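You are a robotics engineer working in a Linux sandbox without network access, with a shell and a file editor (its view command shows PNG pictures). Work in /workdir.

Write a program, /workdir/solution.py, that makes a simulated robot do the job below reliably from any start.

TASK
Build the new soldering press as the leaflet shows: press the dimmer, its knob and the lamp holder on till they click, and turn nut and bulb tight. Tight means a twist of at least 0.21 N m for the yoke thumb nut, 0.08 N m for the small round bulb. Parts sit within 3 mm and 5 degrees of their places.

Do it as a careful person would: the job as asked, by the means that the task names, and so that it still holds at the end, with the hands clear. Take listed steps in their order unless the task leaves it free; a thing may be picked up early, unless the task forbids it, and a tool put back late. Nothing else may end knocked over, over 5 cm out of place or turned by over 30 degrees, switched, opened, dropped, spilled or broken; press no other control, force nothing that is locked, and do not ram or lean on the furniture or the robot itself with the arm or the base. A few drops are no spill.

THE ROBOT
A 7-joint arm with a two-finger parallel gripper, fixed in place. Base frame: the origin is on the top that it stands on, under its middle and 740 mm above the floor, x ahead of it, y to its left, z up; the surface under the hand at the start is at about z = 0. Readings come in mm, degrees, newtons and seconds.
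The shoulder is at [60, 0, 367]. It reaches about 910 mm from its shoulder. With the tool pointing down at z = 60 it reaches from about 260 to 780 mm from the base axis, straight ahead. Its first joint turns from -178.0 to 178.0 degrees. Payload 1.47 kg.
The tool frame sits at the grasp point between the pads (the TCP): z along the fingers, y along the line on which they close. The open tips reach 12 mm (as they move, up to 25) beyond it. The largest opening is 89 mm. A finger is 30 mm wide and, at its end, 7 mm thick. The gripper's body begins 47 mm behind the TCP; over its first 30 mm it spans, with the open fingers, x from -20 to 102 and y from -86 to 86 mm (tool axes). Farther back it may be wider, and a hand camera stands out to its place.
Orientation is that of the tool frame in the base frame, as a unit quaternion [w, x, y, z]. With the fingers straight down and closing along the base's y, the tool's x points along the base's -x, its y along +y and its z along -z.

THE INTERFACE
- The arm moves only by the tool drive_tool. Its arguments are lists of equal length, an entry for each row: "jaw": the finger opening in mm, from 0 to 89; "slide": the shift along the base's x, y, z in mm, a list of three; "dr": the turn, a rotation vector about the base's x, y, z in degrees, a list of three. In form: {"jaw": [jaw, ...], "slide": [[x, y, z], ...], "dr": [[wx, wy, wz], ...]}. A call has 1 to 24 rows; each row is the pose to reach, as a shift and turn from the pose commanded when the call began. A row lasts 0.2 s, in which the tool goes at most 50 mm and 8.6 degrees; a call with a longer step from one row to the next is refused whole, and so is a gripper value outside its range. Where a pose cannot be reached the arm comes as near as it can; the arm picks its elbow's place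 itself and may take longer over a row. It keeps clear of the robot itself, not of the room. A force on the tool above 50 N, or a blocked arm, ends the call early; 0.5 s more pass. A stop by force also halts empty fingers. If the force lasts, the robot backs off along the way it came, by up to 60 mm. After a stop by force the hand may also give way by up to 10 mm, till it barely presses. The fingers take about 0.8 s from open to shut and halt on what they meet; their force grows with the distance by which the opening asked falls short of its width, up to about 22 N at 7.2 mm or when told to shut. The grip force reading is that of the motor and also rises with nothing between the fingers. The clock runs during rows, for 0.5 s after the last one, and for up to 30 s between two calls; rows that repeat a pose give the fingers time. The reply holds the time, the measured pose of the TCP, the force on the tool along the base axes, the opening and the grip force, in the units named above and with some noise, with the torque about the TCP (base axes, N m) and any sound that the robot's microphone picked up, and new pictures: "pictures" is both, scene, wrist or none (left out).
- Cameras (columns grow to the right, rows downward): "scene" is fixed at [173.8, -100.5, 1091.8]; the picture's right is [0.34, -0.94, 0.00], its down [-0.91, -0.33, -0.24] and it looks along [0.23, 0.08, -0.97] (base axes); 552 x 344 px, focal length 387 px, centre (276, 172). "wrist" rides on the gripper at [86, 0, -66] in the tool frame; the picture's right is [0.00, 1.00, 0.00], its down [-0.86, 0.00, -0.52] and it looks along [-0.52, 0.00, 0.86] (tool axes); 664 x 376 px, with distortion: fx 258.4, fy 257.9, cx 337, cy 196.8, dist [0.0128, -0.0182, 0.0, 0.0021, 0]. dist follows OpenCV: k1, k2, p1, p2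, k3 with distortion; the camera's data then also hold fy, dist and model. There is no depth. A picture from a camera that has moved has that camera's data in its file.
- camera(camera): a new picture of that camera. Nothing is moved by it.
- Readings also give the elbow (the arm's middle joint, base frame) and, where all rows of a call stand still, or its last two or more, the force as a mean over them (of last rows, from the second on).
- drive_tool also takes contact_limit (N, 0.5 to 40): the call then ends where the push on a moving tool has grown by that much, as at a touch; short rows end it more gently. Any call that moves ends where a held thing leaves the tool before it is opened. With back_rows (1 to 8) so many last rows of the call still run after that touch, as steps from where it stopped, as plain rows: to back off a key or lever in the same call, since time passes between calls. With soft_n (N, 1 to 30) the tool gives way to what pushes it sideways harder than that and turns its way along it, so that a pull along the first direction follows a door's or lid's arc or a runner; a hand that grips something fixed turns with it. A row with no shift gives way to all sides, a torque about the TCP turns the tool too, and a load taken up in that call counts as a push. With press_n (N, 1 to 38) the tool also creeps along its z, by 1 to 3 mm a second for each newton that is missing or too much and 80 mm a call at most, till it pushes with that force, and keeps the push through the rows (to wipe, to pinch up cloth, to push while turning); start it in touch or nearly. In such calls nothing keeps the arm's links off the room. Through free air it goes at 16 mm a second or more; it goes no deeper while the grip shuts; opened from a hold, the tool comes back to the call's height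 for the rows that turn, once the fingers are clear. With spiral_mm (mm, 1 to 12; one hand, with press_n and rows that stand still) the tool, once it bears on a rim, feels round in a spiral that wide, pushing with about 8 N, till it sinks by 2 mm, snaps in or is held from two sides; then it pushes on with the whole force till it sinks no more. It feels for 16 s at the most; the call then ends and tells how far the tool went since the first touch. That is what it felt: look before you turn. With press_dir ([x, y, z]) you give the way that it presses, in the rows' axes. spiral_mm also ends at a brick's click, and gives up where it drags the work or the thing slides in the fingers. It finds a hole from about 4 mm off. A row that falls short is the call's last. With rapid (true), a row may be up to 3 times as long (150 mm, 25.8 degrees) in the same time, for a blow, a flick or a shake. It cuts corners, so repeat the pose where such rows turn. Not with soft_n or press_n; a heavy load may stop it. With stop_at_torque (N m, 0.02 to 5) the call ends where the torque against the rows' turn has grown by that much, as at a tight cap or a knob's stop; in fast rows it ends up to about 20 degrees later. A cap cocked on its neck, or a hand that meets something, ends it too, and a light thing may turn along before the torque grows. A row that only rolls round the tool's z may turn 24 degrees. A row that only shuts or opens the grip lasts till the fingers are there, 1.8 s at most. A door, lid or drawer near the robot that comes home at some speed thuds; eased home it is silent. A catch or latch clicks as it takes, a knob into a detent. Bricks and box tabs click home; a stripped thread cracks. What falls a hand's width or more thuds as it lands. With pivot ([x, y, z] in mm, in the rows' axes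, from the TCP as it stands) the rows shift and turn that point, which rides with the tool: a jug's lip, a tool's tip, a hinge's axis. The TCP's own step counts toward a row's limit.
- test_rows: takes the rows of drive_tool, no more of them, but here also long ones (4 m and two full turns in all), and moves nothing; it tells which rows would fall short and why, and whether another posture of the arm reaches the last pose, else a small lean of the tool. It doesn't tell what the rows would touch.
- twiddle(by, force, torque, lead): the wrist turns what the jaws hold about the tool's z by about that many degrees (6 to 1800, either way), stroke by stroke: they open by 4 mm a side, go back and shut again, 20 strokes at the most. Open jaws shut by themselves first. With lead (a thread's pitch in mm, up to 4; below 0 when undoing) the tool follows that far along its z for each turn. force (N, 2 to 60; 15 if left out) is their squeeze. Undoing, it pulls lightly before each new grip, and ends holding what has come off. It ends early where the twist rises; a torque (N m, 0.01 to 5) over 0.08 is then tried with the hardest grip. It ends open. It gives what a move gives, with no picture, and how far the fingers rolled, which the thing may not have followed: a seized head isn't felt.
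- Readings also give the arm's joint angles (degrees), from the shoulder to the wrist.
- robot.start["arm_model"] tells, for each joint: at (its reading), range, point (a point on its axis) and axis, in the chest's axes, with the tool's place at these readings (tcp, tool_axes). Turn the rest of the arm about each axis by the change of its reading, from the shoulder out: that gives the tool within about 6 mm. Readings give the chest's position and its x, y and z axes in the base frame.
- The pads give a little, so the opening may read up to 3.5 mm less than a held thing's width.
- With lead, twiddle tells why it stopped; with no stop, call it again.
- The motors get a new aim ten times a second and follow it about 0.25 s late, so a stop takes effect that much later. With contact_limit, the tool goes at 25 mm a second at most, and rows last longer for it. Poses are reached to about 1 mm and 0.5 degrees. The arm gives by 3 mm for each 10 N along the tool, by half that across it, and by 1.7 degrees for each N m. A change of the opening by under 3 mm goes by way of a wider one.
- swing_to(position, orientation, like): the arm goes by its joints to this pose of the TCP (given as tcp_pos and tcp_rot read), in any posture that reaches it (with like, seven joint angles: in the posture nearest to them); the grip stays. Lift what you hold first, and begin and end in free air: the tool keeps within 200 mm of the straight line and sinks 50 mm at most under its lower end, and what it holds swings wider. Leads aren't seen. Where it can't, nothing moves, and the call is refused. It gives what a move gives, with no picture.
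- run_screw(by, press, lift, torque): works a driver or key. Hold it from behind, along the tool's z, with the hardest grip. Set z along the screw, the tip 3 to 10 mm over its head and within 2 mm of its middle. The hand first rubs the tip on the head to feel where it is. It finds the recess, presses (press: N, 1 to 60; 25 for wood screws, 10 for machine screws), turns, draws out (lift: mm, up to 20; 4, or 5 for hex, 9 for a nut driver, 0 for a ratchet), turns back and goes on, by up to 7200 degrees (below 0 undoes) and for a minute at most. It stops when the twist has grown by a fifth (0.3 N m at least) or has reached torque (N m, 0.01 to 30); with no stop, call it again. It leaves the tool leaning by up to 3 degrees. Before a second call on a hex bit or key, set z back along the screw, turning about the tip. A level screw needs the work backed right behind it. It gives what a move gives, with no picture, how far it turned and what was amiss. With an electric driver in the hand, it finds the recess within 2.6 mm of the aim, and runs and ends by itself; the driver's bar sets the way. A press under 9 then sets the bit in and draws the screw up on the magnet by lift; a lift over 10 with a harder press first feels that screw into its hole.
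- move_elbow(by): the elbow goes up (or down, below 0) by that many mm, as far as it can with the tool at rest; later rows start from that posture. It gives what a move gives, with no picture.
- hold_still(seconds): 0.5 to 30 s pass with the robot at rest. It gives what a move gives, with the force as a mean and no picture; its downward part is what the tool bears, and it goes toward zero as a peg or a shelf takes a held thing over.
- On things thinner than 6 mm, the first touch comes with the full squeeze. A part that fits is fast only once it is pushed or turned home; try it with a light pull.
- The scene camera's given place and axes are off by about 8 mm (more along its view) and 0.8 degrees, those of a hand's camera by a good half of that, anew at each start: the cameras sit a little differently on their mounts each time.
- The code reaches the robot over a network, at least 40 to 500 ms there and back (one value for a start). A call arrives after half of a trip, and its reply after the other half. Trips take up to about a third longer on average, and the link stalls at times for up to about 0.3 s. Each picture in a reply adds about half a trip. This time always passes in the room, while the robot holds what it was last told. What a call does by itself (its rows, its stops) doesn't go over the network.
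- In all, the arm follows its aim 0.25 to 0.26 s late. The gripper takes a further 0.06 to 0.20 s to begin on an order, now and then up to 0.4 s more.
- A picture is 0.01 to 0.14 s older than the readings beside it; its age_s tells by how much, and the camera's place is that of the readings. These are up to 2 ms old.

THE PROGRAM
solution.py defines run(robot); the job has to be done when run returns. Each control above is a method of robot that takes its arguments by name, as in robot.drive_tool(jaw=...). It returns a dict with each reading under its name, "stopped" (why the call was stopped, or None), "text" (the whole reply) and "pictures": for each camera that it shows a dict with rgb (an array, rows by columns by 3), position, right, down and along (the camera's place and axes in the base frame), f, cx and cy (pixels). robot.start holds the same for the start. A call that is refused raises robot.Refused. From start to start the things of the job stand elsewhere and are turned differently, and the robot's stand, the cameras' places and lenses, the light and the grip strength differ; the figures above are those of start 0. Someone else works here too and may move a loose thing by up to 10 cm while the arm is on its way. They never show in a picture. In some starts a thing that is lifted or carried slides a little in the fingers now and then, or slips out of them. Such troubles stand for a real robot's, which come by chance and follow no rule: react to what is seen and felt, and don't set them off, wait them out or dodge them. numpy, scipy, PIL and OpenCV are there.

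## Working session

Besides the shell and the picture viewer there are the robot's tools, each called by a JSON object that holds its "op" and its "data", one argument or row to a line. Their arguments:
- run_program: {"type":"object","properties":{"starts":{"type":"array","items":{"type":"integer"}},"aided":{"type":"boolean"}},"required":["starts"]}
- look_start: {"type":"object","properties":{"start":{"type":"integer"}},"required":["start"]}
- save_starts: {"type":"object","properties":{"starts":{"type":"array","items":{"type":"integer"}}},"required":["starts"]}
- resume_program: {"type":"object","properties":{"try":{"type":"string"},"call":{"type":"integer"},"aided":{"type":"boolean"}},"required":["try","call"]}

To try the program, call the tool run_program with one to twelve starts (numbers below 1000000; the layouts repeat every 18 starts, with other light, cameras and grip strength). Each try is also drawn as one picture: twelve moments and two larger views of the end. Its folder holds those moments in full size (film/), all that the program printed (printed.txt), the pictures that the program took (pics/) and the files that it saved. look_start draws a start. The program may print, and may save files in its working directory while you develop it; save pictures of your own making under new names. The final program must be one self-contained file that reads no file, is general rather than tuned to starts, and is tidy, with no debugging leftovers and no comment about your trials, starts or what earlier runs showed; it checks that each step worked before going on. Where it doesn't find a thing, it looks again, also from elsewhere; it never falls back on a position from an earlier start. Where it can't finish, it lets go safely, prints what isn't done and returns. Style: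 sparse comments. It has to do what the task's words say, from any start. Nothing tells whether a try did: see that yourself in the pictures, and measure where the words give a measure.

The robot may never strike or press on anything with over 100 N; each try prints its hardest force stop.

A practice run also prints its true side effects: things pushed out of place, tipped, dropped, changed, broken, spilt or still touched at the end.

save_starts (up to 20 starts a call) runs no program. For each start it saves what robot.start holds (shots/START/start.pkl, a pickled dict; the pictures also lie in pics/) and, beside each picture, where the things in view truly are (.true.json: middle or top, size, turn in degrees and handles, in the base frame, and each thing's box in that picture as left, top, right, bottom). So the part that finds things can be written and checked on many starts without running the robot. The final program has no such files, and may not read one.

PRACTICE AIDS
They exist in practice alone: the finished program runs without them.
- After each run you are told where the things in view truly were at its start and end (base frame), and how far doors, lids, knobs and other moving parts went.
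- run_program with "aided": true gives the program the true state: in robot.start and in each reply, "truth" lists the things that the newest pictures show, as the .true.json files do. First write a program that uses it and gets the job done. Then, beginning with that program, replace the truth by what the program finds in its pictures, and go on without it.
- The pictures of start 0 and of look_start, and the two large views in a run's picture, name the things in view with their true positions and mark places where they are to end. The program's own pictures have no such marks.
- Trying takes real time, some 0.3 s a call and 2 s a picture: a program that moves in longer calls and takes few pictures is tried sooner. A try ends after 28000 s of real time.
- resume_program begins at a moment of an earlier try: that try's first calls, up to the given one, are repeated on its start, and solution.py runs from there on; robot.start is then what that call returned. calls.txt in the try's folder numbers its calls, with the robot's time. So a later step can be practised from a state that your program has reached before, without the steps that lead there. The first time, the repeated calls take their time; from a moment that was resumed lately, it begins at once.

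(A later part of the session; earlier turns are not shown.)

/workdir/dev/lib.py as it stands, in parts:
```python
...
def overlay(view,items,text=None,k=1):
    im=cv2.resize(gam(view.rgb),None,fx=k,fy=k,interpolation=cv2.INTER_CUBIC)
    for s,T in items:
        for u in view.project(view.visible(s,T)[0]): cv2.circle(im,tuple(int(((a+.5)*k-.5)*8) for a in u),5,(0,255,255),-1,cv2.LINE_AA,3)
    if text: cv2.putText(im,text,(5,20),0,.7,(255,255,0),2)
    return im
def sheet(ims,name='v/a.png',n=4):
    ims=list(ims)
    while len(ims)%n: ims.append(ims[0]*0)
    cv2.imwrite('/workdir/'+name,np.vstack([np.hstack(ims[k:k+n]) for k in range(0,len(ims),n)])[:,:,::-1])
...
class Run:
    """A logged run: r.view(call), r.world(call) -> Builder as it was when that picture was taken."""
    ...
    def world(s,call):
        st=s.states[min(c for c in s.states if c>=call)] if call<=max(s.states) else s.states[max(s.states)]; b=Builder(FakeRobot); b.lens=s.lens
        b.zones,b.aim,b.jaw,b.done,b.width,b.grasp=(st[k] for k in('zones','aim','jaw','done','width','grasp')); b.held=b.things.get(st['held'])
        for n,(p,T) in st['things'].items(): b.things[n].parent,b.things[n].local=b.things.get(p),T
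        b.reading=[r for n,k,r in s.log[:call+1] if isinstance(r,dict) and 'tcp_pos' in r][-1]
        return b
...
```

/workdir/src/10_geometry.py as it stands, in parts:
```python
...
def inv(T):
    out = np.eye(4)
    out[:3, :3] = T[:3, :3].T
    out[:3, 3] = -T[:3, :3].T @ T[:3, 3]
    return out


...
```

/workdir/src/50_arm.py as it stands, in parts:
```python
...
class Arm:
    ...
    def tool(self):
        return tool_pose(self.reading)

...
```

```bash
cd /workdir && cat src/55_watch.py src/60_grasp.py src/65_handle.py
```

```text
# ---------------------------------------------------------------- looking

TABLE = block((-2000, 2000), (-2000, 2000), (-100, 0))
UNSEEN = block((-2000, 2000), (-2000, 2000), (0, 280))
FOUND = 0.6


def in_place(T, place, distance, tilt):
    return np.linalg.norm(T[:3, 3] - place[:3, 3]) < distance and angle_between(T[:3, 2], place[:3, 2]) < tilt


def yellow_spots(view, count=3):
    xs, ys = np.arange(0, 900, 4.0), np.arange(-700, 700, 4.0)
    grid = np.stack(np.broadcast_arrays(xs, ys[:, None], PLATE), -1)
    pixels = view.project(grid)
    r, g, b = np.moveaxis(view.sample(view.rgb, pixels).astype(np.float32) + 4, 2, 0)
    yellow = cv2.blur(np.clip(np.log(g * g / (r * b)), 0, 0.8) * (r > g) * (g > 50) * view.inside(pixels), (35, 35))
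    for _ in range(count):
        j, i = np.unravel_index(yellow.argmax(), yellow.shape)
        yield grid[j, i] * (1, 1, 0)
        cv2.circle(yellow, (int(i), int(j)), 40, 0, -1)


def neighbours(base):
    """Keep-out zones round the work place: the wall, the other kits and their leaflets."""
    zones = [block((-1200, 1200), (460, 600), (0, 1500)), block((-1200, -350), (-110, 240), (0, 50)),
             block((490, 900), (-45, 115), (0, 60))]
    for x in ((-900, -370), (385, 900)):
        zones += moved(shift(0, 248, 0) @ turn(X, 61.6), [block(x, (0, 310), (-90, 0))])
    return moved(base, zones)


class Watcher(Arm):
    """Knows where things are."""

    def __init__(self, robot):
        super().__init__(robot)
        self.lens = Lens()
        self.parts = kit()
        self.base, self.stand = Thing('base', base_shape()), Thing('stand', stand_shape())
        self.rack, self.leaflet = Thing('rack', rack_shape()), Thing('leaflet', leaflet_shape())
        self.things = {thing.name: thing for thing in
                       [self.base, self.stand, self.rack, self.leaflet] + list(self.parts.values())}
        self.zones = [UNSEEN]
        self.held = self.grasp = None

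    def screens(self, *without):
        return ROBOT + [b for thing in self.things.values() if thing not in without for b in thing.blocks]

    def obstacles(self, *without):
        return [TABLE] + self.zones + self.screens(self.held, *without)

    def hand(self):
        spheres = hand_balls(self.opening)
        if self.held:
            spheres = np.vstack([spheres, placed(inv(self.grasp), self.held.shape.balls)[0]])
        return spheres

    def go(self, T, q=None):
        self.travel(T, solve(T)[0][0] if q is None else q, self.obstacles(), self.hand())

    def snap(self):
        if self.held:
            self.held.put(self.tool @ inv(self.grasp))
        return View(self.robot.camera(camera='wrist')['pictures']['wrist'], self.lens, self.tool, self.opening)

    def look(self, point, distance, lean=0.0, earlier=(), subject=None, size=15.0):
        """A picture of the point, if any place allows it, from another side than the earlier pictures."""
        sights = [-Z] + [np.sin(np.radians(a)) * compass(b) - np.cos(np.radians(a)) * Z
                         for a in (12, 24, 36, 48, 60) for b in range(0, 360, 30)]
        marks = point + size * np.array([(0, 0, 0.3), (1, 0, 0), (-1, 0, 0), (0, 1, 0), (0, -1, 0)])
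        screens, tools, costs = self.screens(subject, self.held), [], []
        for sight, far in product(sights, (1, 1.2, 1.5)):
            cost = (abs(angle_between(sight, -Z) - lean) / 15 + 4 * (far - 1)
                    + 6 * hidden(marks, point - sight * distance * far, screens).mean()
                    + sum(max(0, 50 - angle_between(sight, point - view.eye)) / 10 for view in earlier))
            for roll in (0, 35, -35, 70, -70):
                tools.append(camera_pose(point, sight, distance * far, roll))
                costs.append(cost + abs(roll) / 70)
        order = [i for i in np.argsort(costs) if tools[i][2, 2] < -0.25]
        for some in np.array_split(order, 4):
            T = np.array(tools)[some]
            q, room = solve(T)
            fine = (room > 5) & (room_for(T, q, self.obstacles(), self.hand()) > 14)
            effort = np.array(costs)[some] + np.abs(q - self.joints).max(1) / 60
            for i in [i for i in np.argsort(effort) if fine[i]][:3]:
                try:
                    self.go(T[i], q[i])
                except Trouble:
                    if self.reading['stopped']:
                        raise
                    continue
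                return [self.snap()]
        return []

    def find_base(self):
        self.raise_by(max(0, 420 - self.aim[2, 3]))
        for spot in yellow_spots(View(self.robot.start['pictures']['scene'], Lens())):
            views = []
            for lean in (0, 20):
                views += self.look(spot, 450, lean, views)
                if views:
                    chart = Chart(views, shift(spot), (200, 200), 2.5)
                    score, T = chart.search(self.base.shape, np.eye(4), range(0, 360, 3))[0]
                    if score > 0.5:
                        self.base.pose = T
                        return views
        raise Trouble('the base is not to be seen')

    def overview(self, lean=0):
        spots = ((-230, -150), (-230, 130), (30, 150), (290, 250), (290, -60), (30, -190))
        return sum((self.look(apply(self.base.pose, (x, y, 0)), 440, lean, subject=self.base) for x, y in spots), [])

    def calibrate(self, views, widths):
        known = [thing for thing in (self.base, self.stand, self.rack) if thing.local is not None]
        poses, _ = calibrate([(thing.shape, thing.pose) for thing in known], views, self.lens, widths)
        for thing, T in zip(known, poses):
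            thing.pose = shift(0, 0, -T[2, 3]) @ T
        seen = np.vstack([view.colours(self.base.shape, self.base.pose)[0] for view in views])
        self.lens.gain = (self.lens.gain * YELLOW / np.median(seen, 0)).astype(np.float32)

    def find_furniture(self, thing, views, middle, half, yaws, rise=4.0, shape=None):
        shape = shape or thing.shape
        chart = Chart(views, self.base.pose @ shift(*middle, 0), half, 3.0 if rise < 5 else 5.0, ROBOT, rise)
        fits = [fit(shape, T, views, (8, 8, 0.01, 0.01, 0.01, 3), self.screens(thing, *self.parts.values()))
                for _, T in chart.search(shape, np.eye(4), yaws, 3, 25)]
        best = max(fits, key=lambda f: f.support)
        if best.support > 0.33:
            thing.pose = best.pose
        return best.support > 0.33

    def find_stand(self, views):
        loaded = stand_shape()
        for name, place in STAND_PLACES.items():
            if 'rod' not in name and self.parts[name].parent in (None, self.stand):
                loaded.add(self.parts[name].shape, shift(place))
        return self.find_furniture(self.stand, views, (-230, 50), (250, 290), range(-45, 46, 3), shape=loaded)

    def survey(self):
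        views = self.find_base()
        for lean in (0, 18):
            views += self.overview(lean)
            self.calibrate(views, (8, 6, 4, 3, 2, 1))
            self.find_furniture(self.rack, views, (250, 60), (250, 300), range(0, 360, 3))
            if (self.find_furniture(self.leaflet, views, (0, 330), (400, 330), np.arange(-21, 22, 1.5), 268 / 12)
                    and self.find_stand(views)):
                break
        else:
            raise Trouble('the stand or the leaflet is not to be seen')
        for name, place in STAND_PLACES.items():
            self.parts[name].put(self.stand.pose @ shift(place), self.stand)
        self.calibrate(views, (2, 1))
        self.find_parts([part for part in self.parts.values() if part.local is None], views)
        self.zones = neighbours(self.base.pose)
        close = []
        for lean in (35, 35, 10):
            close += self.look(apply(self.base.pose, (0, -20, 35)), 200, lean, close, self.base)
        self.calibrate(views + close, (3, 2, 1, 0.7, 0.7))
        return views + close

    def judge(self, part, T, views, slack=(4, 4, 2, 3, 3, 8), widths=(3, 1.5, 0.8, 0.6)):
        """The part fitted from this start, with a score for how well edges and colours agree."""
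        screens = self.screens(part)
        found = fit(part.shape, T, views, slack, screens, widths=widths)
        sheathed = part.parent or any(in_place(found.pose, place, 6, 12) for place in self.rack_places(part))
        depth = 0 if sheathed else -clearance(placed(found.pose, part.shape.balls), screens + [TABLE])[0]
        found.score = (found.support * min(1, found.count / 50) - 0.05 * np.clip(depth - 3, 0, 10)
                       + 0.5 * colour_match(part.shape, found.pose, views, screens))
        return found

    def rack_places(self, part):
        if part.name not in RACK_PLACES or self.rack.local is None:
            return []
        return [self.rack.pose @ turn(Z, yaw) @ shift(RACK_PLACES[part.name]) for yaw in (0, 180)]

    def find_parts(self, parts, views, middle=None, half=(400, 400), fallen=False):
        """Searches the views for the parts; those that are not there are forgotten."""
        area = self.base.pose.copy()
        area[:3, 3] = apply(area, (50, 40, 0)) if middle is None else middle * (1, 1, 0)
        tall = ROBOT + self.leaflet.blocks + self.base.blocks[-2:]
        chart = Chart(views, area, half, 2.0 if max(half) > 200 else 1.5, tall)
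        starts = {}
        for part in parts:
            step = np.degrees(12 / np.linalg.norm(np.diff(part.shape.bounds, axis=0)))
            rests = part.rests if fallen or part.name in RACK_PLACES else part.rests[:1]
            hits = [hit for rest in rests for floor in (0, PLATE, 30)[:3 if fallen else 1]
                    for hit in chart.search(part.shape, shift(floor * Z) @ rest, part.yaws(rest, step), 3)]
            starts[part] = [T for _, T in sorted(hits, key=lambda hit: -hit[0])[:12 if fallen else 7]]
            starts[part] += self.rack_places(part)
            part.put(None)
        for _ in range(min(2, len(parts))):
            for part in parts:
                best = max((self.judge(part, T, views) for T in starts[part]), key=lambda f: f.score)
                part.put(best.pose if best.score > FOUND else None)
                part.score = best.score
        note('found', [(p.name, round(p.score, 2)) for p in parts])

    def close_up(self, part):
        """Two near pictures of the part, which is fitted anew if it is there."""
        size = np.diff(part.shape.bounds, axis=0)[0]
        views = []
        for lean in (40, 40) if size[2] > 100 else (15, 35):
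            views += self.look(part.middle, 150 + 0.7 * size.max(), lean, views, part, size.min() / 2)
        starts = [part.pose] + [shift(6 * d) @ part.pose for d in (X, -X, Y, -Y)]
        best = max((self.judge(part, T, views) for T in starts), key=lambda f: f.score)
        note('close', part.name, len(views), 'score %.2f support %.2f n %d' % (best.score, best.support, best.count),
             gap(best.pose, part.pose), best.pose[2, 2:])
        if best.score < FOUND:
            return views, False
        part.pose = part.levelled(best.pose)
        return views, True

    def locate(self, part):
        """Finds the part: where it was last seen, then round that place, then all over the bench."""
        for attempt in range(6):
            views, last = [], None
            if part.local is not None:
                views, there = self.close_up(part)
                if there:
                    return views
                last = part.middle
            if last is not None and attempt < 2:
                for lean in (0, 25):
                    views += self.look(last * (1, 1, 0), 340, lean, views[2:])
                self.find_parts([part], views, last, (170, 170), fallen=True)
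            else:
                self.find_parts([part], views + self.overview(12 * (attempt % 3)), fallen=True)
        raise Trouble(f'the {part.name} is not to be seen')
# ---------------------------------------------------------------- choosing grasps

PAD, SLACK, BACK = 34.0, 11.0, 45.0


def open_and_shut(width):
    """The hand's spheres round a part of this width; all but the fingers' get a margin."""
    spheres = np.vstack([hand_balls(width + SLACK), hand_balls(width)])
    spheres[:, 3] += np.interp(spheres[:, 2], (-60, -10), (4, 0))
    return np.unique(spheres, axis=0)


class Grasps:
    """Tool poses in the part's frame, with the widths that they close on and how poorly they hold."""

    def __init__(self, poses, widths, costs):
        self.poses, self.widths, self.costs = np.array(poses), np.array(widths), np.array(costs)

    @classmethod
    def on(cls, part):
        found = []
        weight = np.average(part.shape.balls[:, :3], 0, part.shape.balls[:, 3] ** 3)
        for axis, width, centre, half in part.grips:
            across, tip, half = np.cross(Z, axis), tip_reach(width), np.array(half, float)
            face = centre + np.array([(a, a, b) for a, b in product(np.linspace(-1, 1, 11), repeat=2)]) * half
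            along = np.eye(3)[half.argmax()] * half.max()
            anchors = centre + np.outer((-0.55, 0, 0.55) if half.max() > 21 else [0], along)
            hand = hand_balls(width + SLACK)
            hand = np.vstack([hand - (0, 0, back, 0) for back in (0, 15, 30)])
            for pitch, side in product(range(-170, 181, 10), (1, -1) if part.turns == 1 else [1]):
                z = np.sin(np.radians(pitch)) * across - np.cos(np.radians(pitch)) * Z
                for anchor, bite in product(anchors, (-6, -2, 1, 4, 8, 13, 19)):
                    G = frame(np.cross(side * axis, z), side * axis, z, anchor - z * (tip - bite))
                    p = apply(inv(G), face)
                    p = p[(np.abs(p[:, 0]) < 15) & (p[:, 2] < tip) & (p[:, 2] > tip - PAD)]
                    if len(p) > 10 and tip - p[:, 2].min() > 6:
                        lever = np.linalg.norm(np.cross(apply(G, p.mean(0)) - weight, Z))
                        cost = (8 / (np.linalg.norm(p[:, ::2].std(0)) + 2) + max(0, 13 - tip + p[:, 2].min()) / 4
                                + abs(p[:, 0].mean()) / 8 + lever / 25)
                        if clearance(placed(G, hand), part.shape.blocks)[0] > 2.5:
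                            found.append((G, width, cost))
        return cls(*zip(*found))


def strain(T, width, blocks, rise):
    """What speaks against these tool poses, for a part that comes or goes straight up and a hand that
    comes or goes along its fingers."""
    cost = (np.degrees(np.arccos(np.clip(-T[:, 2, 2], -1, 1))) / 40) ** 2
    live = np.flatnonzero((T[:, 2, 2] < 0.05) & (np.abs(T[:, 2, 1]) < 0.3))
    least, hand = np.full(len(T), 60.0), open_and_shut(width)
    stations = [(0, 0), (rise, 0), (0, BACK), (0, 15)] + [(up, 0) for up in np.arange(18, rise - 5, 18)]
    for up, back in stations:
        P = shift(up * Z) @ T[live] @ shift(-back * Z)
        least[live] = np.minimum(least[live], clearance(placed(P, hand), blocks))
        live = live[least[live] > 1.2]
    seed, spare = None, np.full(len(T), 99.0)
    for up, back in stations[:3]:
        if len(live):
            q, room = solve(shift(up * Z) @ T[live] @ shift(-back * Z), seed, 12 if seed is None else 7)
            spare[live] = np.minimum(spare[live], room)
            fine = (room > 2) & (clearance(arm_balls(q), blocks) > 10)
            live, seed = live[fine], q[fine]
    total = np.full(len(T), np.inf)
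    if len(live):
        cost[live] += 2 * (solve(shift((rise + 70) * Z) @ T[live], seed, 8)[1] < 0)
    total[live] = (cost + 2.5 * np.exp(-least / 4) + 1.5 * np.exp(-spare / 10))[live]
    return total


def rate(poses, grasps, blocks, rise, wanted=True):
    """The strain for each pose of the part with each grasp."""
    costs = np.full((len(poses), len(grasps.poses)), np.inf)
    for width in np.unique(grasps.widths):
        some = np.flatnonzero((grasps.widths == width) & wanted)
        T = (np.array(poses)[:, None] @ grasps.poses[some]).reshape(-1, 4, 4)
        costs[:, some] = strain(T, width, blocks, rise).reshape(len(poses), -1)
    return costs


def ways_round(part, T):
    """The poses that look the same as this one; a round part that lies is taken from its sides only."""
    return T @ (part.spins[::12] if not part.turns and abs(T[2, 2]) < 0.9 else part.spins)


class Planner(Watcher):
    """Chooses how to take a part, and whether to set it down on the way for another grasp."""

    def __init__(self, robot):
        super().__init__(robot)
        self.grasps = {}

    def seat(self, step):
        return self.things[step.parent].pose @ step.seat

    def lift(self, part):
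        """How far the part has to go straight up to come free."""
        if part.parent is self.stand:
            return {'iron': 110, 'rod': 42}.get(part.name.split()[-1], 20)
        return 35 if part.pose[2, 3] > 5 else 20

    def rate_seat(self, step, grasps, wanted=True):
        """For each grasp the least strain at the seat, and the part's pose when it is let go."""
        part = self.parts[step.part]
        blocks = self.obstacles(part)
        best, where = np.full(len(grasps.poses), np.inf), np.zeros((len(grasps.poses), 4, 4))
        askew = 2.0 * (np.abs(grasps.poses[:, 2, 2]) < 0.9995) * bool(step.thread)
        for drop in (0, 15, 30, 50, 75, 110) if step.slides else [0]:
            poses = self.seat(step) @ shift(drop * Z) @ part.spins
            costs = rate(poses, grasps, blocks, step.depth - drop + 12, wanted & (best > drop / 8 + 1.5))
            costs += drop / 8 + askew
            better = costs.min(0) < best
            best[better], where[better] = costs.min(0)[better], poses[costs.argmin(0)[better]]
        return best, where

    def free_spot(self, part):
        grid = np.array([(x, y, 0) for x in range(-300, 301, 15) for y in range(-300, 216, 15)], float)
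        spots = apply(self.base.pose, grid)
        probes = np.column_stack([spots + 12 * Z, np.full(len(spots), 60.0)])[:, None]
        tall = probes + (0, 0, 90, 30)
        blocks = self.zones + self.screens(part)
        room = np.minimum(clearance(probes, blocks), 25) + 0.5 * np.minimum(clearance(tall, blocks), 25)
        seam = np.abs(grid[:, 1] + 110) < 30
        reach = np.abs(np.linalg.norm(spots - SHOULDER * (1, 1, 0), axis=1) - 400)
        return spots[(room - 0.15 * reach - 10 * seam).argmax()]

    def stages(self, part, grasps, wanted=True):
        """Ways to set the part down on free bench: the poses that look alike, and their strains."""
        spot, blocks, found = shift(self.free_spot(part)), self.obstacles(part), []
        for rest in part.rests[:3 if part.turns else 2]:
            for yaw in part.yaws(rest, 45):
                poses = ways_round(part, spot @ turn(Z, yaw) @ rest)
                found.append((poses, rate(poses, grasps, blocks, 20, wanted) + 3 + 3 * (rest[2, 2] < 0.99)))
        return found

    def plan(self, step):
        """The part's pose turned for the grasp, the grasp, its width, and where to set the part down first."""
        part = self.parts[step.part]
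        if part.shape not in self.grasps:
            self.grasps[part.shape] = Grasps.on(part)
        grasps = self.grasps[part.shape]
        poses = ways_round(part, part.pose)
        slant = np.degrees(np.arccos(np.clip(-grasps.poses[:, 2, 2], -1, 1)))
        for wanted in (slant < 15, slant < 65, slant < 181):
            taking = rate(poses, grasps, self.obstacles(part), self.lift(part), wanted) + grasps.costs
            ahead = self.rate_seat(step, grasps, np.isfinite(taking.min(0)))[0]
            if (taking + ahead).min() < 4 + slant[wanted].max(initial=0) / 16:
                break
        stage = [None] * len(ahead)
        if (taking + ahead).min() > 11:
            ahead, stages = self.rate_seat(step, grasps)[0], self.stages(part, grasps)
            for _ in range(2):
                rest_costs = [(costs + grasps.costs + ahead).min() for _, costs in stages]
                for (places, costs), onward in zip(stages, rest_costs):
                    for g in np.flatnonzero(costs.min(0) + onward < ahead):
                        ahead[g], stage[g] = costs[:, g].min() + onward, places[costs[:, g].argmin()]
        k, g = np.unravel_index((taking + ahead).argmin(), taking.shape)
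        if not np.isfinite(taking[k, g] + ahead[g]):
            raise Trouble(f'no grasp fits the {part.name}')
        note('plan', part.name, 'slant %.0f hold %.1f take %.1f ahead %.1f' % (slant[g], grasps.costs[g], taking[k, g] - grasps.costs[g], ahead[g]),
             'stage' if stage[g] is not None else '', grasps.poses[g][:3, 3])
        return poses[k], grasps.poses[g], grasps.widths[g], stage[g]
# ---------------------------------------------------------------- taking and letting go

class Handler(Planner):
    def __init__(self, robot):
        super().__init__(robot)
        self.width = 0.0

    def touch(self, goal, limit, step=5.0):
        """Goes straight to the goal unless something is met; tells whether it got there."""
        return self.rows(line(self.aim, goal, step, 2), contact_limit=limit)

    def ease(self, keep=0.0):
        """Takes the push off the tool, but for so many newtons downward."""
        for _ in range(3):
            self.rows([self.aim] * 3)
            extra = self.force - keep * Z
            if np.linalg.norm(extra) < 2.5:
                break
            self.rows([shift(0.15 * (extra + Z * extra[2])) @ self.aim])

    def take(self, part, views, T, grasp, width):
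        self.set_jaw(width + SLACK)
        self.go(T @ grasp @ shift(-BACK * Z))
        view = self.snap()
        near = self.judge(part, T, [view], (2, 2, 1, 1, 1, 3), (2, 1, 0.6))
        both = self.judge(part, T, views + [view], (2, 2, 1, 1, 1, 3), (2, 1, 0.6))
        note('before', part.name, 'score %.2f support %.2f n %d' % (near.score, near.support, near.count), gap(near.pose, T), gap(both.pose, T))
        if near.score < 0.4:
            raise Trouble(f'the {part.name} is no longer there')
        part.pose = T = both.pose if abs(T[2, 2]) < 0.995 else part.levelled(both.pose)
        self.straight(T @ grasp @ shift(-(BACK - 5) * Z))
        if not self.touch(T @ grasp, 6):
            self.straight(self.aim @ shift(-BACK * Z))
            raise Trouble(f'the fingers met something at the {part.name}')
        self.set_jaw(0)
        note('closed', self.opening, width, self.force, gap(self.tool, T @ grasp))
        if not width - 5 < self.opening < width + 2:
            self.width = max(width, self.opening)
            self.let_go()
            raise Trouble(f'the {part.name} is not between the fingers')
        lift = self.lift(part)
        self.held, self.width = part, width
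        self.grasp = inv(centred(inv(self.tool) @ T, grasp))
        self.check_grasp(self.snap())
        if not self.touch(shift(lift * Z) @ self.aim, 12):
            raise Trouble(f'the {part.name} does not come free')

    def check_grasp(self, view):
        """Fits the held part to a picture."""
        part, tool = self.held, view.tool
        start = tool @ inv(self.grasp)
        pad = apply(tool, 15 * Z)
        found = fit(part.shape, start, [view], (0.3, 0.15, 0.3, 0.1, 0.3, 0.3), (), tool, pad, (3, 1.5, 0.8, 0.6))
        d = inv(tool) @ found.pose @ inv(start) @ tool
        note('in hand', part.name, 'support %.2f n %d' % (found.support, found.count), apply(d, 15 * Z) - 15 * Z, rotvec(d), found.spread)
        self.grasp = inv(found.pose) @ tool
        part.put(found.pose)

    def let_go(self):
        if self.held:
            self.held.put(self.tool @ inv(self.grasp))
        self.held = None
        self.set_jaw(self.width + SLACK)
        self.straight(self.aim @ shift(-BACK * Z), 10)

    def set_down(self, place):
        part = self.held
        self.go(shift(20 * Z) @ place @ self.grasp)
        self.check_grasp(self.snap())
        self.straight(shift(6 * Z) @ place @ self.grasp)
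        self.touch(shift(-5 * Z) @ place @ self.grasp, 3)
        self.ease(1)
        self.let_go()


def centred(H, grasp):
    """The part's pose in the tool's frame, once the fingers have pushed it to their middle."""
    middle = apply(grasp, 15 * Z)
    at = apply(H, middle)
    return shift(0, -at[1], 0) @ about(at, swing_onto(H[:3, :3] @ grasp[:3, 1], Y)) @ H
```

```bash
cd /workdir && cat src/70_job.py dev/wrap.py dev/build.py dev/lib.py dev/show.sh dev/t12.py dev/exp2.py
```

```text
# ---------------------------------------------------------------- the job

class Builder(Handler):
    def __init__(self, robot):
        super().__init__(robot)
        self.done = []

    def height(self, step):
        """How far the held part is above its seat."""
        return (inv(self.seat(step)) @ self.tool @ inv(self.grasp))[2, 3]

    def refit(self, thing, views):
        slack = (1.5, 1.5, 0.1, 0.05, 0.05, 0.5) if thing is self.base else (0.5, 0.5, 0.3, 0.4, 0.4, 1)
        found = fit(thing.shape, thing.pose, views, slack, self.screens(thing), pivot=thing.pose[:3, 3], widths=(3, 1.5, 0.8, 0.6))
        d = inv(thing.pose) @ found.pose
        note('refit', thing.name, 'support %.2f n %d' % (found.support, found.count), d[:3, 3], rotvec(d))
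        if found.support > 0.3 and found.count > 25:
            thing.pose = found.pose

    def insert(self, step):
        part = self.held
        cost, where = self.rate_seat(step, Grasps([self.grasp], [self.width], [0]))
        if not np.isfinite(cost[0]):
            raise Trouble(f'the {part.name} cannot be seated with this grasp')
        spin = inv(self.seat(step)) @ where[0]
        drop, spin[2, 3] = spin[2, 3], 0

        def at(height):
            return self.seat(step) @ shift(height * Z) @ spin @ self.grasp

        self.go(at(step.depth + 12))
        view = self.snap()
        self.check_grasp(view)
        self.refit(self.things[step.parent], [view])
        self.rows(line(self.aim, at(step.depth + 5), 5, 2) + [at(step.depth + 5)])
        note('hover', (inv(at(step.depth + 5)) @ self.tool)[:3, 3], self.force)
        self.touch(at(drop - 2), 5)
        self.report(step)
        if step.thread:
            self.ease(3)
            return
        if self.height(step) > drop + 1.5:
            self.rows([self.aim] * 5, press_n=25 if step.click else 12, spiral_mm=3, press_dir=[0, 0, -1])
            self.report(step)
            if step.slides:
                self.touch(at(drop - 2), 5)
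                self.report(step)
        if step.click and 'click' not in self.reading['text']:
            self.rows([self.aim] * 15, press_n=30, press_dir=[0, 0, -1])
            self.report(step)
        self.ease(1)

    def report(self, step):
        extra = [l for l in self.reading['text'].split('\n') if l.split(':')[0] not in
                 ('t', 'tcp_pos', 'tcp_rot', 'ft_force', 'joint angles', 'elbow', 'chest position', 'chest axes', 'grasp_force', 'ft_torque', 'opening') and 'joints allow' not in l]
        note('   at', (inv(self.seat(step)) @ self.tool @ inv(self.grasp))[:3, 3], 'F', self.force, 'M', np.array(self.reading['ft_torque']) * 100, self.opening, extra)

    def screw(self, step):
        part = self.held
        if abs(self.grasp[2, 2]) < 0.9995:
            self.let_go()
            part.put(part.pose, self.things[step.parent])
            views, _ = self.close_up(part)
            axis, width, centre, half = part.grips[0]
            G = frame(Y, X, -Z, centre + Z * (tip_reach(width) - (13 if half[2] == 0 else 6)))
            poses = ways_round(part, shift(part.pose[:3, 3]))
            costs = strain(poses @ G, width, self.obstacles(part), 5)
            self.set_jaw(width + SLACK)
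            T = poses[costs.argmin()] @ G
            self.go(T @ shift(-BACK * Z))
            self.touch(T, 6)
            self.set_jaw(0)
            self.held, self.grasp = part, G
        for _ in range(2):
            q = self.joints
            self.call('twiddle', by=int(self.tw), force=22, torque=step.thread[1], lead=step.thread[0])
            self.resume()
            self.report(step)
            note(self.joints - q, self.reading['t'])
        self.jaw = self.opening

    tw = 720

    def confirm(self, step):
        part, seat = self.parts[step.part], self.seat(step)
        views = [self.snap()]
        start = part.pose
        part.put(seat @ shift(-(inv(seat) @ start)[:3, 3]) @ inv(seat) @ start, self.things[step.parent])
        size = np.diff(part.shape.bounds, axis=0)[0]
        views += self.look(part.middle, 150 + 0.7 * size.max(), 45, views, part, size.min() / 2)
        found = self.judge(part, part.pose, views, (2, 2, 3, 2, 2, 3))
        d = inv(seat) @ found.pose
        note('seated', part.name, 'score %.2f support %.2f n %d' % (found.score, found.support, found.count), d[:3, 3], 'tilt %.1f' % angle_between(d[:3, 2], Z), heading(d))
        if in_place(found.pose, seat, 3, 3):
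            part.pose = found.pose if size[2] > 100 else part.levelled(found.pose)

    def assemble(self, step):
        part = self.parts[step.part]
        for _ in range(4):
            views = self.locate(part)
            T, grasp, width, stage = self.plan(step)
            self.take(part, views, T, grasp, width)
            if stage is None:
                break
            self.set_down(stage)
        self.insert(step)
        if step.thread:
            self.screw(step)
        self.let_go()
        self.confirm(step)

    def build(self):
        for step in STEPS:
            if step.part in self.done:
                continue
            checkpoint(self, step.part)
            for _ in range(2):
                try:
                    self.assemble(step)
                    break
                except Trouble as trouble:
                    note('TROUBLE', trouble)
                    if self.held:
                        return
            self.done.append(step.part)


def run(robot):
    builder = Builder(robot)
    if not restore(builder):
        builder.survey()
    builder.build()


# ---- dev logging
import pickle as _pickle, time as _time, traceback as _tb, os as _os
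np.set_printoptions(precision=1, suppress=True, linewidth=250)
_L = None
_marks = []
RESUME = None
def note(*a):
    def f(x):
        if isinstance(x, (float, np.floating)): return '%.1f' % x
        if isinstance(x, tuple): return '(' + ' '.join(f(y) for y in x) + ')'
        if isinstance(x, np.ndarray): return '[' + ' '.join('%.1f' % y for y in x.ravel()) + ']'
        return str(x)
    print('%d/%.0fs' % (len(_L.log) - 1, _L.t), *[f(x) for x in a])
def keep(kind, **kw):
    _marks.append(dict(kind=kind, call=len(_L.log) - 1, **kw))
def _state(b):
    return dict(mount=b.lens.mount, gain=b.lens.gain, zones=b.zones, aim=b.aim, jaw=b.jaw, done=list(b.done), width=b.width,
                held=b.held and b.held.name, grasp=b.grasp,
                things={n: (t.parent and t.parent.name, t.local) for n, t in b.things.items()})
def checkpoint(b, name):
    note('=====', name); keep('state', name=name, state=_state(b)); _dump()
def _dump():
    _pickle.dump(_marks, open('marks.pkl', 'wb'))
def restore(b):
    global _B
    _B = b
    if RESUME is None: return False
    s = _pickle.loads(RESUME)
    b.lens.mount, b.lens.gain, b.zones, b.aim, b.jaw, b.done, b.width, b.grasp = (s[k] for k in ('mount', 'gain', 'zones', 'aim', 'jaw', 'done', 'width', 'grasp'))
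    b.held = b.things.get(s['held'])
    for n, (p, T) in s['things'].items(): b.things[n].parent, b.things[n].local = b.things.get(p), T
    return True
class _Logger:
    def __init__(s, robot):
        s._r = robot; s.Refused = robot.Refused; s.start = robot.start; s.log = [('start', {}, s._slim(robot.start))]; s.t = 0
    def _slim(s, r):
        r = dict(r)
        if r.get('pictures'):
            r['pictures'] = {k: dict(p, rgb=cv2.imencode('.png', p['rgb'])[1]) for k, p in r['pictures'].items()}
        return r
    def __getattr__(s, name):
        def f(**kw):
            try: r = getattr(s._r, name)(**kw)
            except s.Refused as e:
                s.log.append((name, kw, str(e))); raise
            s.t = r.get('t', s.t)
            s.log.append((name, kw, s._slim(r)))
            if name == 'camera': keep('picture', state=_state(_B))
            return r
        return f
_run = run
def run(robot):
    global _L
    L = _L = _Logger(robot); t = _time.time(); c = _time.process_time()
    import sys, io
    out, sys.stdout = sys.stdout, open('notes.txt', 'w', buffering=1)
    try: _run(L)
    except Exception: print(_tb.format_exc())
    finally:
        sys.stdout.close(); sys.stdout = out
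        _dump(); _pickle.dump(L.log, open('log.pkl', 'wb')); print('wall %.0f cpu %.0f calls %d' % (_time.time() - t, _time.process_time() - c, len(L.log)))
        print(open('notes.txt').read()[-200:])
"""build.py [final] | [resume RUN START STEP] [extra dev file ...]"""
import sys,glob,pickle,re,ast
args=sys.argv[1:]; files=sorted(glob.glob('/workdir/src/*.py')); tail=''
if args[:1]==['resume']:
    marks=pickle.load(open('/workdir/runs/%03d_start%s/marks.pkl'%(int(args[1]),args[2]),'rb'))
    m=[m for m in marks if (m['kind']=='state' and m['name']==args[3]) or str(m['call'])==args[3]][0]
    tail='RESUME = %r\n'%pickle.dumps(m['state']); print('resume at call',m['call']); args=args[4:]
final='final' in args
extra=[f'/workdir/dev/{a}.py' for a in args if a!='final']+([] if final else ['/workdir/dev/wrap.py'])
text='\n\n\n'.join(open(f).read().strip('\n') for f in files+extra)+'\n'+tail
open('/workdir/solution.py','w').write(text); compile(text,'solution.py','exec'); print(len(text.splitlines()),'lines')
import sys,glob,pickle,time,json,os
for _f in sorted(glob.glob('/workdir/src/*.py')): exec(compile(open(_f).read(),_f,'exec'))
np.set_printoptions(precision=2,suppress=True,linewidth=170)
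def rundir(run): return '/workdir/runs/%03d_start%d'%run
def load_log(run):
    log=pickle.load(open(rundir(run)+'/log.pkl','rb'))
    for n,kw,r in log:
        if isinstance(r,dict):
            for p in (r.get('pictures') or {}).values(): p['rgb']=cv2.imdecode(p['rgb'],-1)
    return log
def log_views(log,mount):
    out=[]; last=None
    for i,(n,kw,r) in enumerate(log):
        if not isinstance(r,dict): continue
        if 'tcp_pos' in r: last=r
        if 'wrist' in (r.get('pictures') or {}):
            v=View(r['pictures']['wrist'],mount,tool_pose(last),last['opening']); v.call=i; out.append(v)
    return out
def gam(im,g=.7): return (255*(im/255.)**g).astype(np.uint8)
def draw(view,items,size=400,screens=(),span=None,text=None,centre=None):
    P=[view.visible(s,T,screens)[0] for s,T in items]; U=view.project(np.vstack(P))
    if not len(U) and centre is None: return np.zeros((size,size,3),np.uint8)
    c=(U.max(0)+U.min(0))/2 if centre is None else view.project(centre); k=size/(span or ((U.max(0)-U.min(0)).max()+16))
    M=np.array([[k,0,size/2-k*c[0]],[0,k,size/2-k*c[1]]])
    im=cv2.warpAffine(gam(view.rgb),M,(size,size),flags=cv2.INTER_CUBIC)
    for u in U@M[:,:2].T+M[:,2]: cv2.circle(im,tuple(int(a*8) for a in u),7,(0,255,255),-1,cv2.LINE_AA,3)
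    if text: cv2.putText(im,text,(3,14),0,.45,(255,255,0),1)
    return im
def overlay(view,items,text=None,k=1):
    im=cv2.resize(gam(view.rgb),None,fx=k,fy=k,interpolation=cv2.INTER_CUBIC)
    for s,T in items:
        for u in view.project(view.visible(s,T)[0]): cv2.circle(im,tuple(int(((a+.5)*k-.5)*8) for a in u),5,(0,255,255),-1,cv2.LINE_AA,3)
    if text: cv2.putText(im,text,(5,20),0,.7,(255,255,0),2)
    return im
def sheet(ims,name='v/a.png',n=4):
    ims=list(ims)
    while len(ims)%n: ims.append(ims[0]*0)
    cv2.imwrite('/workdir/'+name,np.vstack([np.hstack(ims[k:k+n]) for k in range(0,len(ims),n)])[:,:,::-1])
SURVEYS=[(8,s) for s in range(11)]+[(9,12),(9,14),(9,17)]
def survey(run):
    log=load_log(run); B,mount=pickle.load(open(rundir(run)+'/cal.pkl','rb'))
    lens=Lens(); lens.mount=mount; V=log_views(log,lens)[1:]; truth={}; lens.gain=(YELLOW/np.median(np.vstack([v.colours(base_shape(),B)[0] for v in V]),0)).astype(np.float32)
    for n,kw,r in log:
        if isinstance(r,dict):
            for t in r.get('truth') or []:
                truth.setdefault((t['name'],round(t['centre'][0]/8),round(t['centre'][1]/8)),t)
    return V,B,list(truth.values())
def mosaic(V,T,xr,yr,z=0,cell=2,grid=100,screens=()):
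    g=np.stack(np.broadcast_arrays(np.arange(*xr,cell),np.arange(yr[1],yr[0],-cell)[:,None],float(z)),-1); P=apply(T,g)
    acc=0;W=1e-9
    for v in V:
        u=v.project(P).astype(np.float32); w=cv2.remap(v.open_sight(screens),u,None,1)*np.maximum(unit(v.eye-P)[...,2],0)**30
        acc=acc+v.sample(v.rgb,u)*w[...,None]; W=W+w
    im=gam(acc/W[...,None])
    for x in range(-1000,1001,grid):
        i=int((x-xr[0])/cell); j=int((yr[1]-x)/cell)
        cv2.line(im,(i,0),(i,8),(0,0,255)); cv2.putText(im,str(x),(i-10,20),0,.35,(0,0,255)); cv2.line(im,(0,j),(8,j),(0,0,255)); cv2.putText(im,str(x),(10,j+4),0,.35,(0,0,255))
        for y in range(-1000,1001,grid): cv2.circle(im,(i,int((yr[1]-y)/cell)),1,(0,0,255),-1)
    return im
NAMES={'pegged anvil':'anvil','plug nest':'nest','dimmer unit':'dimmer','heat knob':'knob','yoke thumb nut':'nut','pine carriage':'carriage','top yoke':'yoke','heat guard':'guard','plug-in lamp holder':'holder','small round bulb':'bulb','guide rod':'rod','nylon spacer':'spacer','return spring':'spring','press iron':'iron'}
def truth_pose(t):
    n=NAMES[t['name']]
    return shift(t['centre'])@turn(Z,t['yaw'])@shift(0,{'carriage':28,'yoke':-23.5}.get(n,0),-t['size'][2]/2)
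exec('def fitdims'+open('/workdir/dev/measure.py').read().split('def fitdims')[1])
def side(v,T,w,z0,z1,k=4,step=10):
    P,axis=T[:3,3],T[:3,2]
    d=unit(P+axis*(z0+z1)/2-v.eye); u=unit(np.cross(d,axis))
    g=np.stack(np.meshgrid(np.arange(-w,w,1/k),np.arange(z1,z0,-1/k)),-1); Q=P+g[...,:1]*u+g[...,1:]*axis
    im=gam(v.sample(v.rgb,v.project(Q)),.6)
    for z in range(int(np.ceil(z0/step))*step,int(z1),step):
        y=int((z1-z)*k); cv2.line(im,(0,y),(8,y),(0,255,255),1); cv2.putText(im,str(z),(10,y+4),0,.35,(0,255,255),1)
    for x in range(-20,21,5): cv2.line(im,(int((x+w)*k),0),(int((x+w)*k),12 if x%10==0 else 6),(0,255,255),1)
    return im
def note(*a): pass
def keep(*a,**k): pass
class FakeRobot:
    start=dict(tcp_rot=[0,0,1,0],tcp_pos=[400,0,300],ft_force=[0,0,0])
class Run:
    """A logged run: r.view(call), r.world(call) -> Builder as it was when that picture was taken."""
    def __init__(s,n,start):
        s.log=load_log((n,start)); s.marks=pickle.load(open(rundir((n,start))+'/marks.pkl','rb')); s.start=start
        s.states={m['call']:m['state'] for m in s.marks if m['kind']=='picture'}
        s.lens=Lens(); last=s.states[max(s.states)]; s.lens.mount,s.lens.gain=last['mount'],last['gain']
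        s.views={v.call:v for v in log_views(s.log,s.lens)}
    def world(s,call):
        st=s.states[min(c for c in s.states if c>=call)] if call<=max(s.states) else s.states[max(s.states)]; b=Builder(FakeRobot); b.lens=s.lens
        b.zones,b.aim,b.jaw,b.done,b.width,b.grasp=(st[k] for k in('zones','aim','jaw','done','width','grasp')); b.held=b.things.get(st['held'])
        for n,(p,T) in st['things'].items(): b.things[n].parent,b.things[n].local=b.things.get(p),T
        b.reading=[r for n,k,r in s.log[:call+1] if isinstance(r,dict) and 'tcp_pos' in r][-1]
        return b
    def truth(s,call,name):
        return [t for t in s.log[call][2].get('truth') or [] if NAMES.get(t['name'])==name.split()[-1]]
    def calls(s,a,b):
        for i in range(a,b):
            n,kw,r=s.log[i]
            k={x:(y if x not in('slide','dr','jaw') else np.round(y[-1],1)) for x,y in kw.items()}
            if not isinstance(r,dict): print(i,n,k,r); continue
            if 'tcp_pos' not in r: print(i,n); continue
            print(i,n,len(kw.get('jaw',[])),*['%s=%s'%x for x in k.items() if x[0] not in('position','orientation','like')],'->',r['t'],r['tcp_pos'],r.get('mean force') or r['ft_force'],r['opening'],r.get('heard',''),(r['stopped'] or '')[:40])
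#!/bin/bash
# show.sh RUN START [grep -v pattern]
sed -E "s/[\"']stopped in row [0-9]*: the force on the tool changed[^]]*/TOUCH/; s/'mean force: [^']*',? ?//; s/stopped in row [0-9]*: //; s/; the commanded pose is now the measured one//; s/the tool went since the first touch/went/; s/np.float64//g" runs/$(printf %03d $1)_start$2/notes.txt | grep -v "${3:-XXXX}" | cut -c1-${4:-190}
exec(open('dev/lib.py').read())
np.set_printoptions(precision=0)
out=[]
def note(*a): out.append(' '.join(str(x) for x in a[1:]))
class R: start=dict(tcp_rot=[0,0,1,0],tcp_pos=[400,0,300],ft_force=[0,0,0])
G={}
for k in sys.argv[1:]:
    w=Planner(R); m,g,P=pickle.load(open('v/world%s.pkl'%k,'rb'))
    for n,t in w.things.items():
        if P[n] is not None: t.put(t.levelled(P[n]) if n in w.parts else P[n])
    for n in STAND_PLACES: w.parts[n].put(P[n],w.stand)
    w.zones=neighbours(w.base.pose); print('== layout',k)
    for st in STEPS:
        p=w.parts[st.part]; t=time.time(); out.clear()
        if st.part in G: w.grasps[p.shape]=G[st.part]
        try:
            T,g,wd,stage=w.plan(st)
            if stage is None:
                c,W=w.rate_seat(st,Grasps([g],[wd],[0])); out.append('drop %.0f'%(W[0][2,3]-w.seat(st)[2,3]) if st.slides else '')
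        except Trouble as e: out.append(str(e))
        G[st.part]=w.grasps[p.shape]
        print(*out,'%d %.1fs'%(len(G[st.part].poses),time.time()-t))
        p.put(w.seat(st),w.things[st.parent])
def _tr(b):
    t = [t for t in b.robot.log[-1][2].get('truth') or [] if any(w in t['name'] for w in ('bulb', 'holder', 'nut'))]
    return [(t['name'][-4:], t['centre'][2], t['yaw'], t['tilt']) for t in t if t['centre'][2] > 35]
def _rep(b, st, tag):
    note(tag, (inv(b.seat(st)) @ b.tool @ inv(b.grasp))[:3, 3], 'F', b.force, 'M', np.array(b.reading['ft_torque']) * 100, b.reading.get('heard') or '', (b.reading['stopped'] or '')[17:45], *_tr(b))
def run(robot):
    b = Builder(robot); restore(b); S = {s.part: s for s in STEPS}; st = S['bulb']
    b.resume(); b.jaw = 54; b.held = None
    goal = b.tool; goal[:3, 3] = (429.4, 169.1, 108); goal = about(goal[:3, 3], swing_onto(goal[:3, 2], -Z)) @ goal
    def rep(tag): note(tag, b.tool[:3, 3] - goal[:3, 3], b.joints, 'F', b.force, 'M', np.array(b.reading['ft_torque']) * 100, b.opening, b.reading['grasp_force'], b.reading.get('heard') or '', (b.reading['stopped'] or '')[17:45], *_tr(b))
    def settle():
        for k in range(8):
            e = (goal[:3, 3] - b.tool[:3, 3]) * (1, 1, 0); rep('settle')
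            if np.linalg.norm(e) < 0.35: break
            b.rows([shift(0.7 * e) @ b.aim], contact_limit=5)
    def roll(a):
        b.swing(b.tool @ turn(Z, a), b.joints + (0, 0, 0, 0, 0, 0, a)); rep('roll')
    b.rows([goal]); settle()
    for a in (-5, -20): roll(a)
    b.set_jaw(48); rep('near'); b.set_jaw(42); rep('shut')
    for k in range(14):
        roll(4)
        if b.reading.get('heard'): break
    b.set_jaw(50); rep('open'); P = b.aim
    for y in np.arange(2, 8, 0.5):
        b.rows([P @ shift(0, y, 0)] * 3, contact_limit=30); rep('side %.1f' % y)
        if b.reading.get('heard'): break
    b.straight(P); b.raise_by(40); b.snap()
```

```bash
cd /workdir && cat > dev/t15.py <<'E'
exec(open('dev/lib.py').read())
ims=[]
for (n,s,c) in [(11,0,51),(11,6,60),(11,6,143),(10,12,286)]:
    r=Run(n,s); v=r.views[c]; b=r.world(c)
    ims.append(overlay(v,[(b.held.shape,v.tool@inv(b.grasp))][:0],'%d/%d %d'%(n,s,c)))
sheet(ims,n=2)
E
python dev/t15.py; dev/show.sh 11 0 | head -120
```

```text
22/20s found [('anvil', (0.99)), ('nest', (1.02)), ('dimmer', (0.99)), ('knob', (0.9)), ('holder', (0.96)), ('bulb', (0.92)), ('carriage', (1.16)), ('yoke', (1.2)), ('nut', (1.01)), ('guard'
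31/41s ===== left rod
38/48s close left rod 2 score 0.92 support 0.67 n 280 (0.6 0.2) [1.0 4.0]
38/48s plan left rod slant 0 hold 0.7 take 0.2 ahead 0.3  [0.0 0.0 177.1]
42/54s before left rod score 0.97 support 0.72 n 142 (3.7 0.9) (0.4 0.1)
45/58s closed 12.2 12 [0.3 0.1 0.1] (1.8 0.4)
46/58s in hand left rod support 0.56 n 131 [-0.1 -0.8 0.1] [0.1 -0.1 0.1] [0.2 0.1 0.2 0.1 0.3 0.3]
51/69s in hand left rod support 0.06 n 124 [-0.0 -0.0 -0.1] [-0.0 0.0 0.0] [0.3 0.1 0.2 0.1 0.3 0.3]
51/69s refit base support 0.74 n 588 [0.1 -0.1 -0.0] [-0.1 0.0 0.0]
54/72s map left rod [0.1 1.2] [1.1 0.5 0.1] -- [-0.2 -0.5 -2.0]
57/76s map left rod [1.0 0.5] [0.9 0.2 -0.3] -- [-1.2 -0.4 0.4]
60/79s map left rod [0.1 0.4] [0.7 1.1 -0.3] -- [0.1 -0.2 -0.3]
63/83s map left rod [0.0 -0.4] [0.5 -0.3 -0.3] -- [0.2 1.0 -0.7]
66/86s map left rod [0.8 -1.4] [0.1 -0.5 -0.1] -- [-0.5 0.2 -0.8]
69/89s map left rod [2.4 -0.7] [1.9 0.2 -0.2] -- [-0.3 0.4 0.1]
72/93s map left rod [-0.7 0.6] [-0.1 1.2 -0.0] -- [-0.2 0.0 -1.5]
75/96s map left rod [-1.9 0.1] [-1.0 0.2 -0.2] -- [0.4 -1.1 -2.5]
78/100s map left rod [1.0 -1.4] [-0.4 -1.8 -0.2] -- [0.2 -0.3 -2.5]
81/103s map left rod [1.7 -0.9] [1.9 -0.4 -0.1] -- [0.1 -0.3 -1.2]
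84/107s map left rod [0.5 1.6] [-0.3 1.7 -5.3] IN [0.3 1.3 -2.4]
87/110s map left rod [-1.7 0.4] [-0.4 -0.1 0.1] -- [-0.5 1.1 -1.0]
90/114s map left rod [-0.3 -1.9] [-0.1 -1.6 -0.0] -- [0.2 0.5 -1.5]
93/117s    at [0.1 2.7 34.8] F [-0.5 0.8 -2.1] M [0.0 2.0 5.0] 12.2 [TOUCH]
95/121s    at [-0.0 2.5 0.9] F [0.7 -0.8 -2.1] M [4.0 1.0 -1.0] 12.2 [TOUCH]
105/130s seated left rod score 0.83 support 0.58 n 235 [-0.0 0.1 0.1] tilt 0.1 -30.0
105/130s ===== right rod
112/139s close right rod 2 score 0.93 support 0.68 n 280 (0.5 0.1) [1.0 4.0]
112/139s plan right rod slant 0 hold 0.7 take 0.2 ahead 0.1  [0.0 0.0 177.1]
116/145s before right rod score 0.92 support 0.67 n 142 (1.7 0.3) (0.3 0.1)
119/149s closed 11.9 12 [0.2 0.1 -0.2] (1.3 0.4)
120/149s in hand right rod support 0.46 n 119 [0.1 0.3 0.1] [-0.0 -0.0 -0.0] [0.3 0.1 0.2 0.1 0.3 0.3]
125/158s in hand right rod support 0.34 n 121 [0.1 0.1 -0.0] [0.0 0.1 -0.0] [0.3 0.1 0.2 0.1 0.2 0.3]
125/158s refit base support 0.75 n 870 [-0.4 -0.3 -0.1] [-0.0 -0.0 0.0]
128/164s    at [0.1 0.6 -0.8] F [0.3 0.6 0.7] M [4.0 7.0 1.0] 11.9 []
136/171s seated right rod score 0.79 support 0.54 n 225 [-0.0 0.5 0.6] tilt 0.2 -149.9
136/171s ===== left spacer
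142/180s close left spacer 2 score 0.93 support 0.77 n 185 (0.4 0.7) [1.0 30.3]
142/180s plan left spacer slant 40 hold 2.3 take 2.4 ahead 2.0  [0.0 15.6 31.6]
147/185s before left spacer score 0.98 support 0.73 n 86 (2.1 1.0) (0.1 0.6)
150/190s closed 20.7 20.8 [0.2 0.3 -0.1] (1.0 0.1)
151/190s in hand left spacer support 0.39 n 27 [0.1 0.0 0.1] [0.0 -0.0 -0.0] [0.2 0.1 0.2 0.1 0.3 0.3]
156/197s in hand left spacer support 0.49 n 25 [-0.7 0.0 -0.7] [-0.0 0.0 -0.0] [0.2 0.1 0.2 0.1 0.3 0.3]
156/197s refit left rod support 0.69 n 121 [0.1 0.0 -0.2] [-0.1 -0.1 0.0]
160/202s map left spacer [0.3 -0.7] [0.1 0.2 -5.2] IN [-0.6 0.5 -0.7]
163/206s map left spacer [1.0 0.2] [1.0 -0.1 -5.7] IN [0.0 0.0 -1.0]
166/210s map left spacer [-0.1 0.2] [0.2 0.8 -5.6] IN [0.0 -0.2 -0.9]
169/214s map left spacer [-0.8 0.5] [-1.5 0.9 -0.5] -- [0.2 0.6 1.7]
172/217s map left spacer [0.3 -0.8] [-0.7 0.3 -0.6] -- [0.0 -0.1 0.4]
175/221s map left spacer [0.9 0.2] [1.0 -0.5 -4.8] IN [-0.1 0.4 0.3]
178/225s map left spacer [0.2 0.6] [-0.1 1.1 -5.1] IN [1.0 -0.3 -0.3]
181/229s map left spacer [-1.0 -0.1] [-1.5 0.2 -0.5] -- [0.0 -0.3 0.4]
184/232s map left spacer [-0.3 -0.9] [-0.4 -1.4 -0.6] -- [-0.8 0.6 1.0]
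189/246s    at [0.0 0.5 0.3] F [0.1 -0.1 1.3] M [1.0 1.0 -1.0] 20.2 [TOUCH]
198/256s seated left spacer score 1.01 support 0.70 n 146 [-0.2 -0.0 0.8] tilt 2.2 90.1
198/256s ===== right spring
205/264s close right spring 2 score 0.71 support 0.46 n 182 (2.8 1.0) [1.0 27.4]
205/264s plan right spring slant 30 hold 1.5 take 0.9 ahead 1.7  [0.0 12.1 41.0]
210/273s before right spring score 0.64 support 0.39 n 91 (1.5 0.1) (0.6 0.8)
213/277s closed 18.5 19 [0.1 0.1 0.2] (0.7 0.3)
214/277s in hand right spring support 0.28 n 61 [-0.3 0.0 -0.4] [0.0 0.0 -0.0] [0.2 0.1 0.2 0.1 0.3 0.3]
219/284s in hand right spring support 0.37 n 60 [-0.3 -0.0 -0.2] [0.0 0.1 -0.0] [0.2 0.1 0.2 0.1 0.3 0.3]
219/284s refit right rod support 0.56 n 136 [-0.0 -0.0 -0.2] [0.1 -0.4 0.0]
223/290s map right spring [0.2 0.1] [-1.5 0.1 -2.1] -- [0.2 0.4 0.4]
226/294s map right spring [0.1 0.1] [-0.1 0.2 -2.2] -- [0.1 0.0 -0.5]
229/298s map right spring [0.1 1.3] [-1.2 0.5 -2.0] -- [0.0 -1.0 1.1]
232/302s map right spring [-0.5 0.4] [-1.3 0.1 -2.2] -- [-0.6 0.3 -0.2]
235/305s map right spring [0.1 -0.4] [-0.2 -0.4 -2.3] -- [0.4 -0.1 0.0]
238/309s map right spring [0.9 0.3] [0.5 -0.0 -2.3] -- [0.8 0.9 -0.7]
241/314s map right spring [0.3 0.9] [-0.4 1.7 -2.3] -- [0.3 0.4 0.1]
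244/318s map right spring [-1.7 0.3] [-2.0 0.1 -2.1] -- [0.3 -0.5 -0.1]
247/321s map right spring [0.2 -1.0] [-0.2 -1.6 -2.3] -- [-0.6 1.0 -0.1]
250/325s    at [-0.9 -0.1 116.2] F [0.3 0.3 0.7] M [0.0 -1.0 -1.0] 18.5 [TOUCH]
252/327s    at [-0.5 0.7 116.1] F [0.1 0.0 0.8] M [4.0 -1.0 1.0] 18.5 [TOUCH]
254/329s    at [0.2 -0.7 116.2] F [-0.3 0.2 1.3] M [-4.0 3.0 0.0] 18.5 [TOUCH]
256/331s    at [0.5 0.9 116.3] F [-0.1 -0.3 0.1] M [3.0 0.0 -2.0] 18.5 [TOUCH]
258/333s    at [-1.0 0.3 116.0] F [-0.5 0.6 1.0] M [-2.0 0.0 2.0] 18.5 [TOUCH]
260/335s    at [0.2 0.1 116.2] F [0.2 -0.1 0.5] M [1.0 4.0 1.0] 18.5 [TOUCH]
262/337s    at [-0.4 0.3 116.1] F [-0.2 0.0 0.9] M [-1.0 2.0 1.0] 18.5 [TOUCH]
264/339s    at [-0.5 -0.2 116.1] F [-0.1 0.3 -0.1] M [3.0 2.0 -3.0] 18.5 [TOUCH]
271/347s seated right spring score 0.37 support 0.12 n 149 [4.4 0.3 1.6] tilt 3.0 90.1
271/347s ===== yoke
278/353s close yoke 2 score 1.16 support 0.82 n 404 (0.2 0.2) [1.0 -0.2]
278/353s plan yoke slant 0 hold 3.2 take 0.9 ahead 0.9  [0.0 37.0 29.8]
283/358s before yoke score 0.82 support 0.72 n 138 (0.4 0.3) (0.3 0.2)
286/363s closed 32.1 32 [-0.2 -0.0 0.2] (1.3 0.5)
287/363s in hand yoke support 0.56 n 73 [0.2 -0.1 0.1] [0.0 -0.1 -0.1] [0.2 0.1 0.2 0.1 0.2 0.2]
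Traceback (most recent call last):
  File "solution.py", line 1835, in run
    try: _run(L)
         ~~~~^^^
  File "solution.py", line 1773, in run
    at = _fetch(b, S['yoke']); _seat(b, S['yoke'], at, (0, 0))
  File "solution.py", line 1697, in _fetch
    b.go(at(step.depth + 12))
    ~~~~^^^^^^^^^^^^^^^^^^^^^
  File "solution.py", line 1135, in go
    self.travel(T, solve(T)[0][0] if q is None else q, self.obstacles(), self.hand())
    ~~~~~~~~~~~^^^^^^^^^^^^^^^^^^^^^^^^^^^^^^^^^^^^^^^^^^^^^^^^^^^^^^^^^^^^^^^^^^^^^^
  File "solution.py", line 1058, in travel
    raise Trouble(f'stopped on the way: {self.reading["stopped"]}')
<run_path>.Trouble: stopped on the way: the held thing left the tool
```

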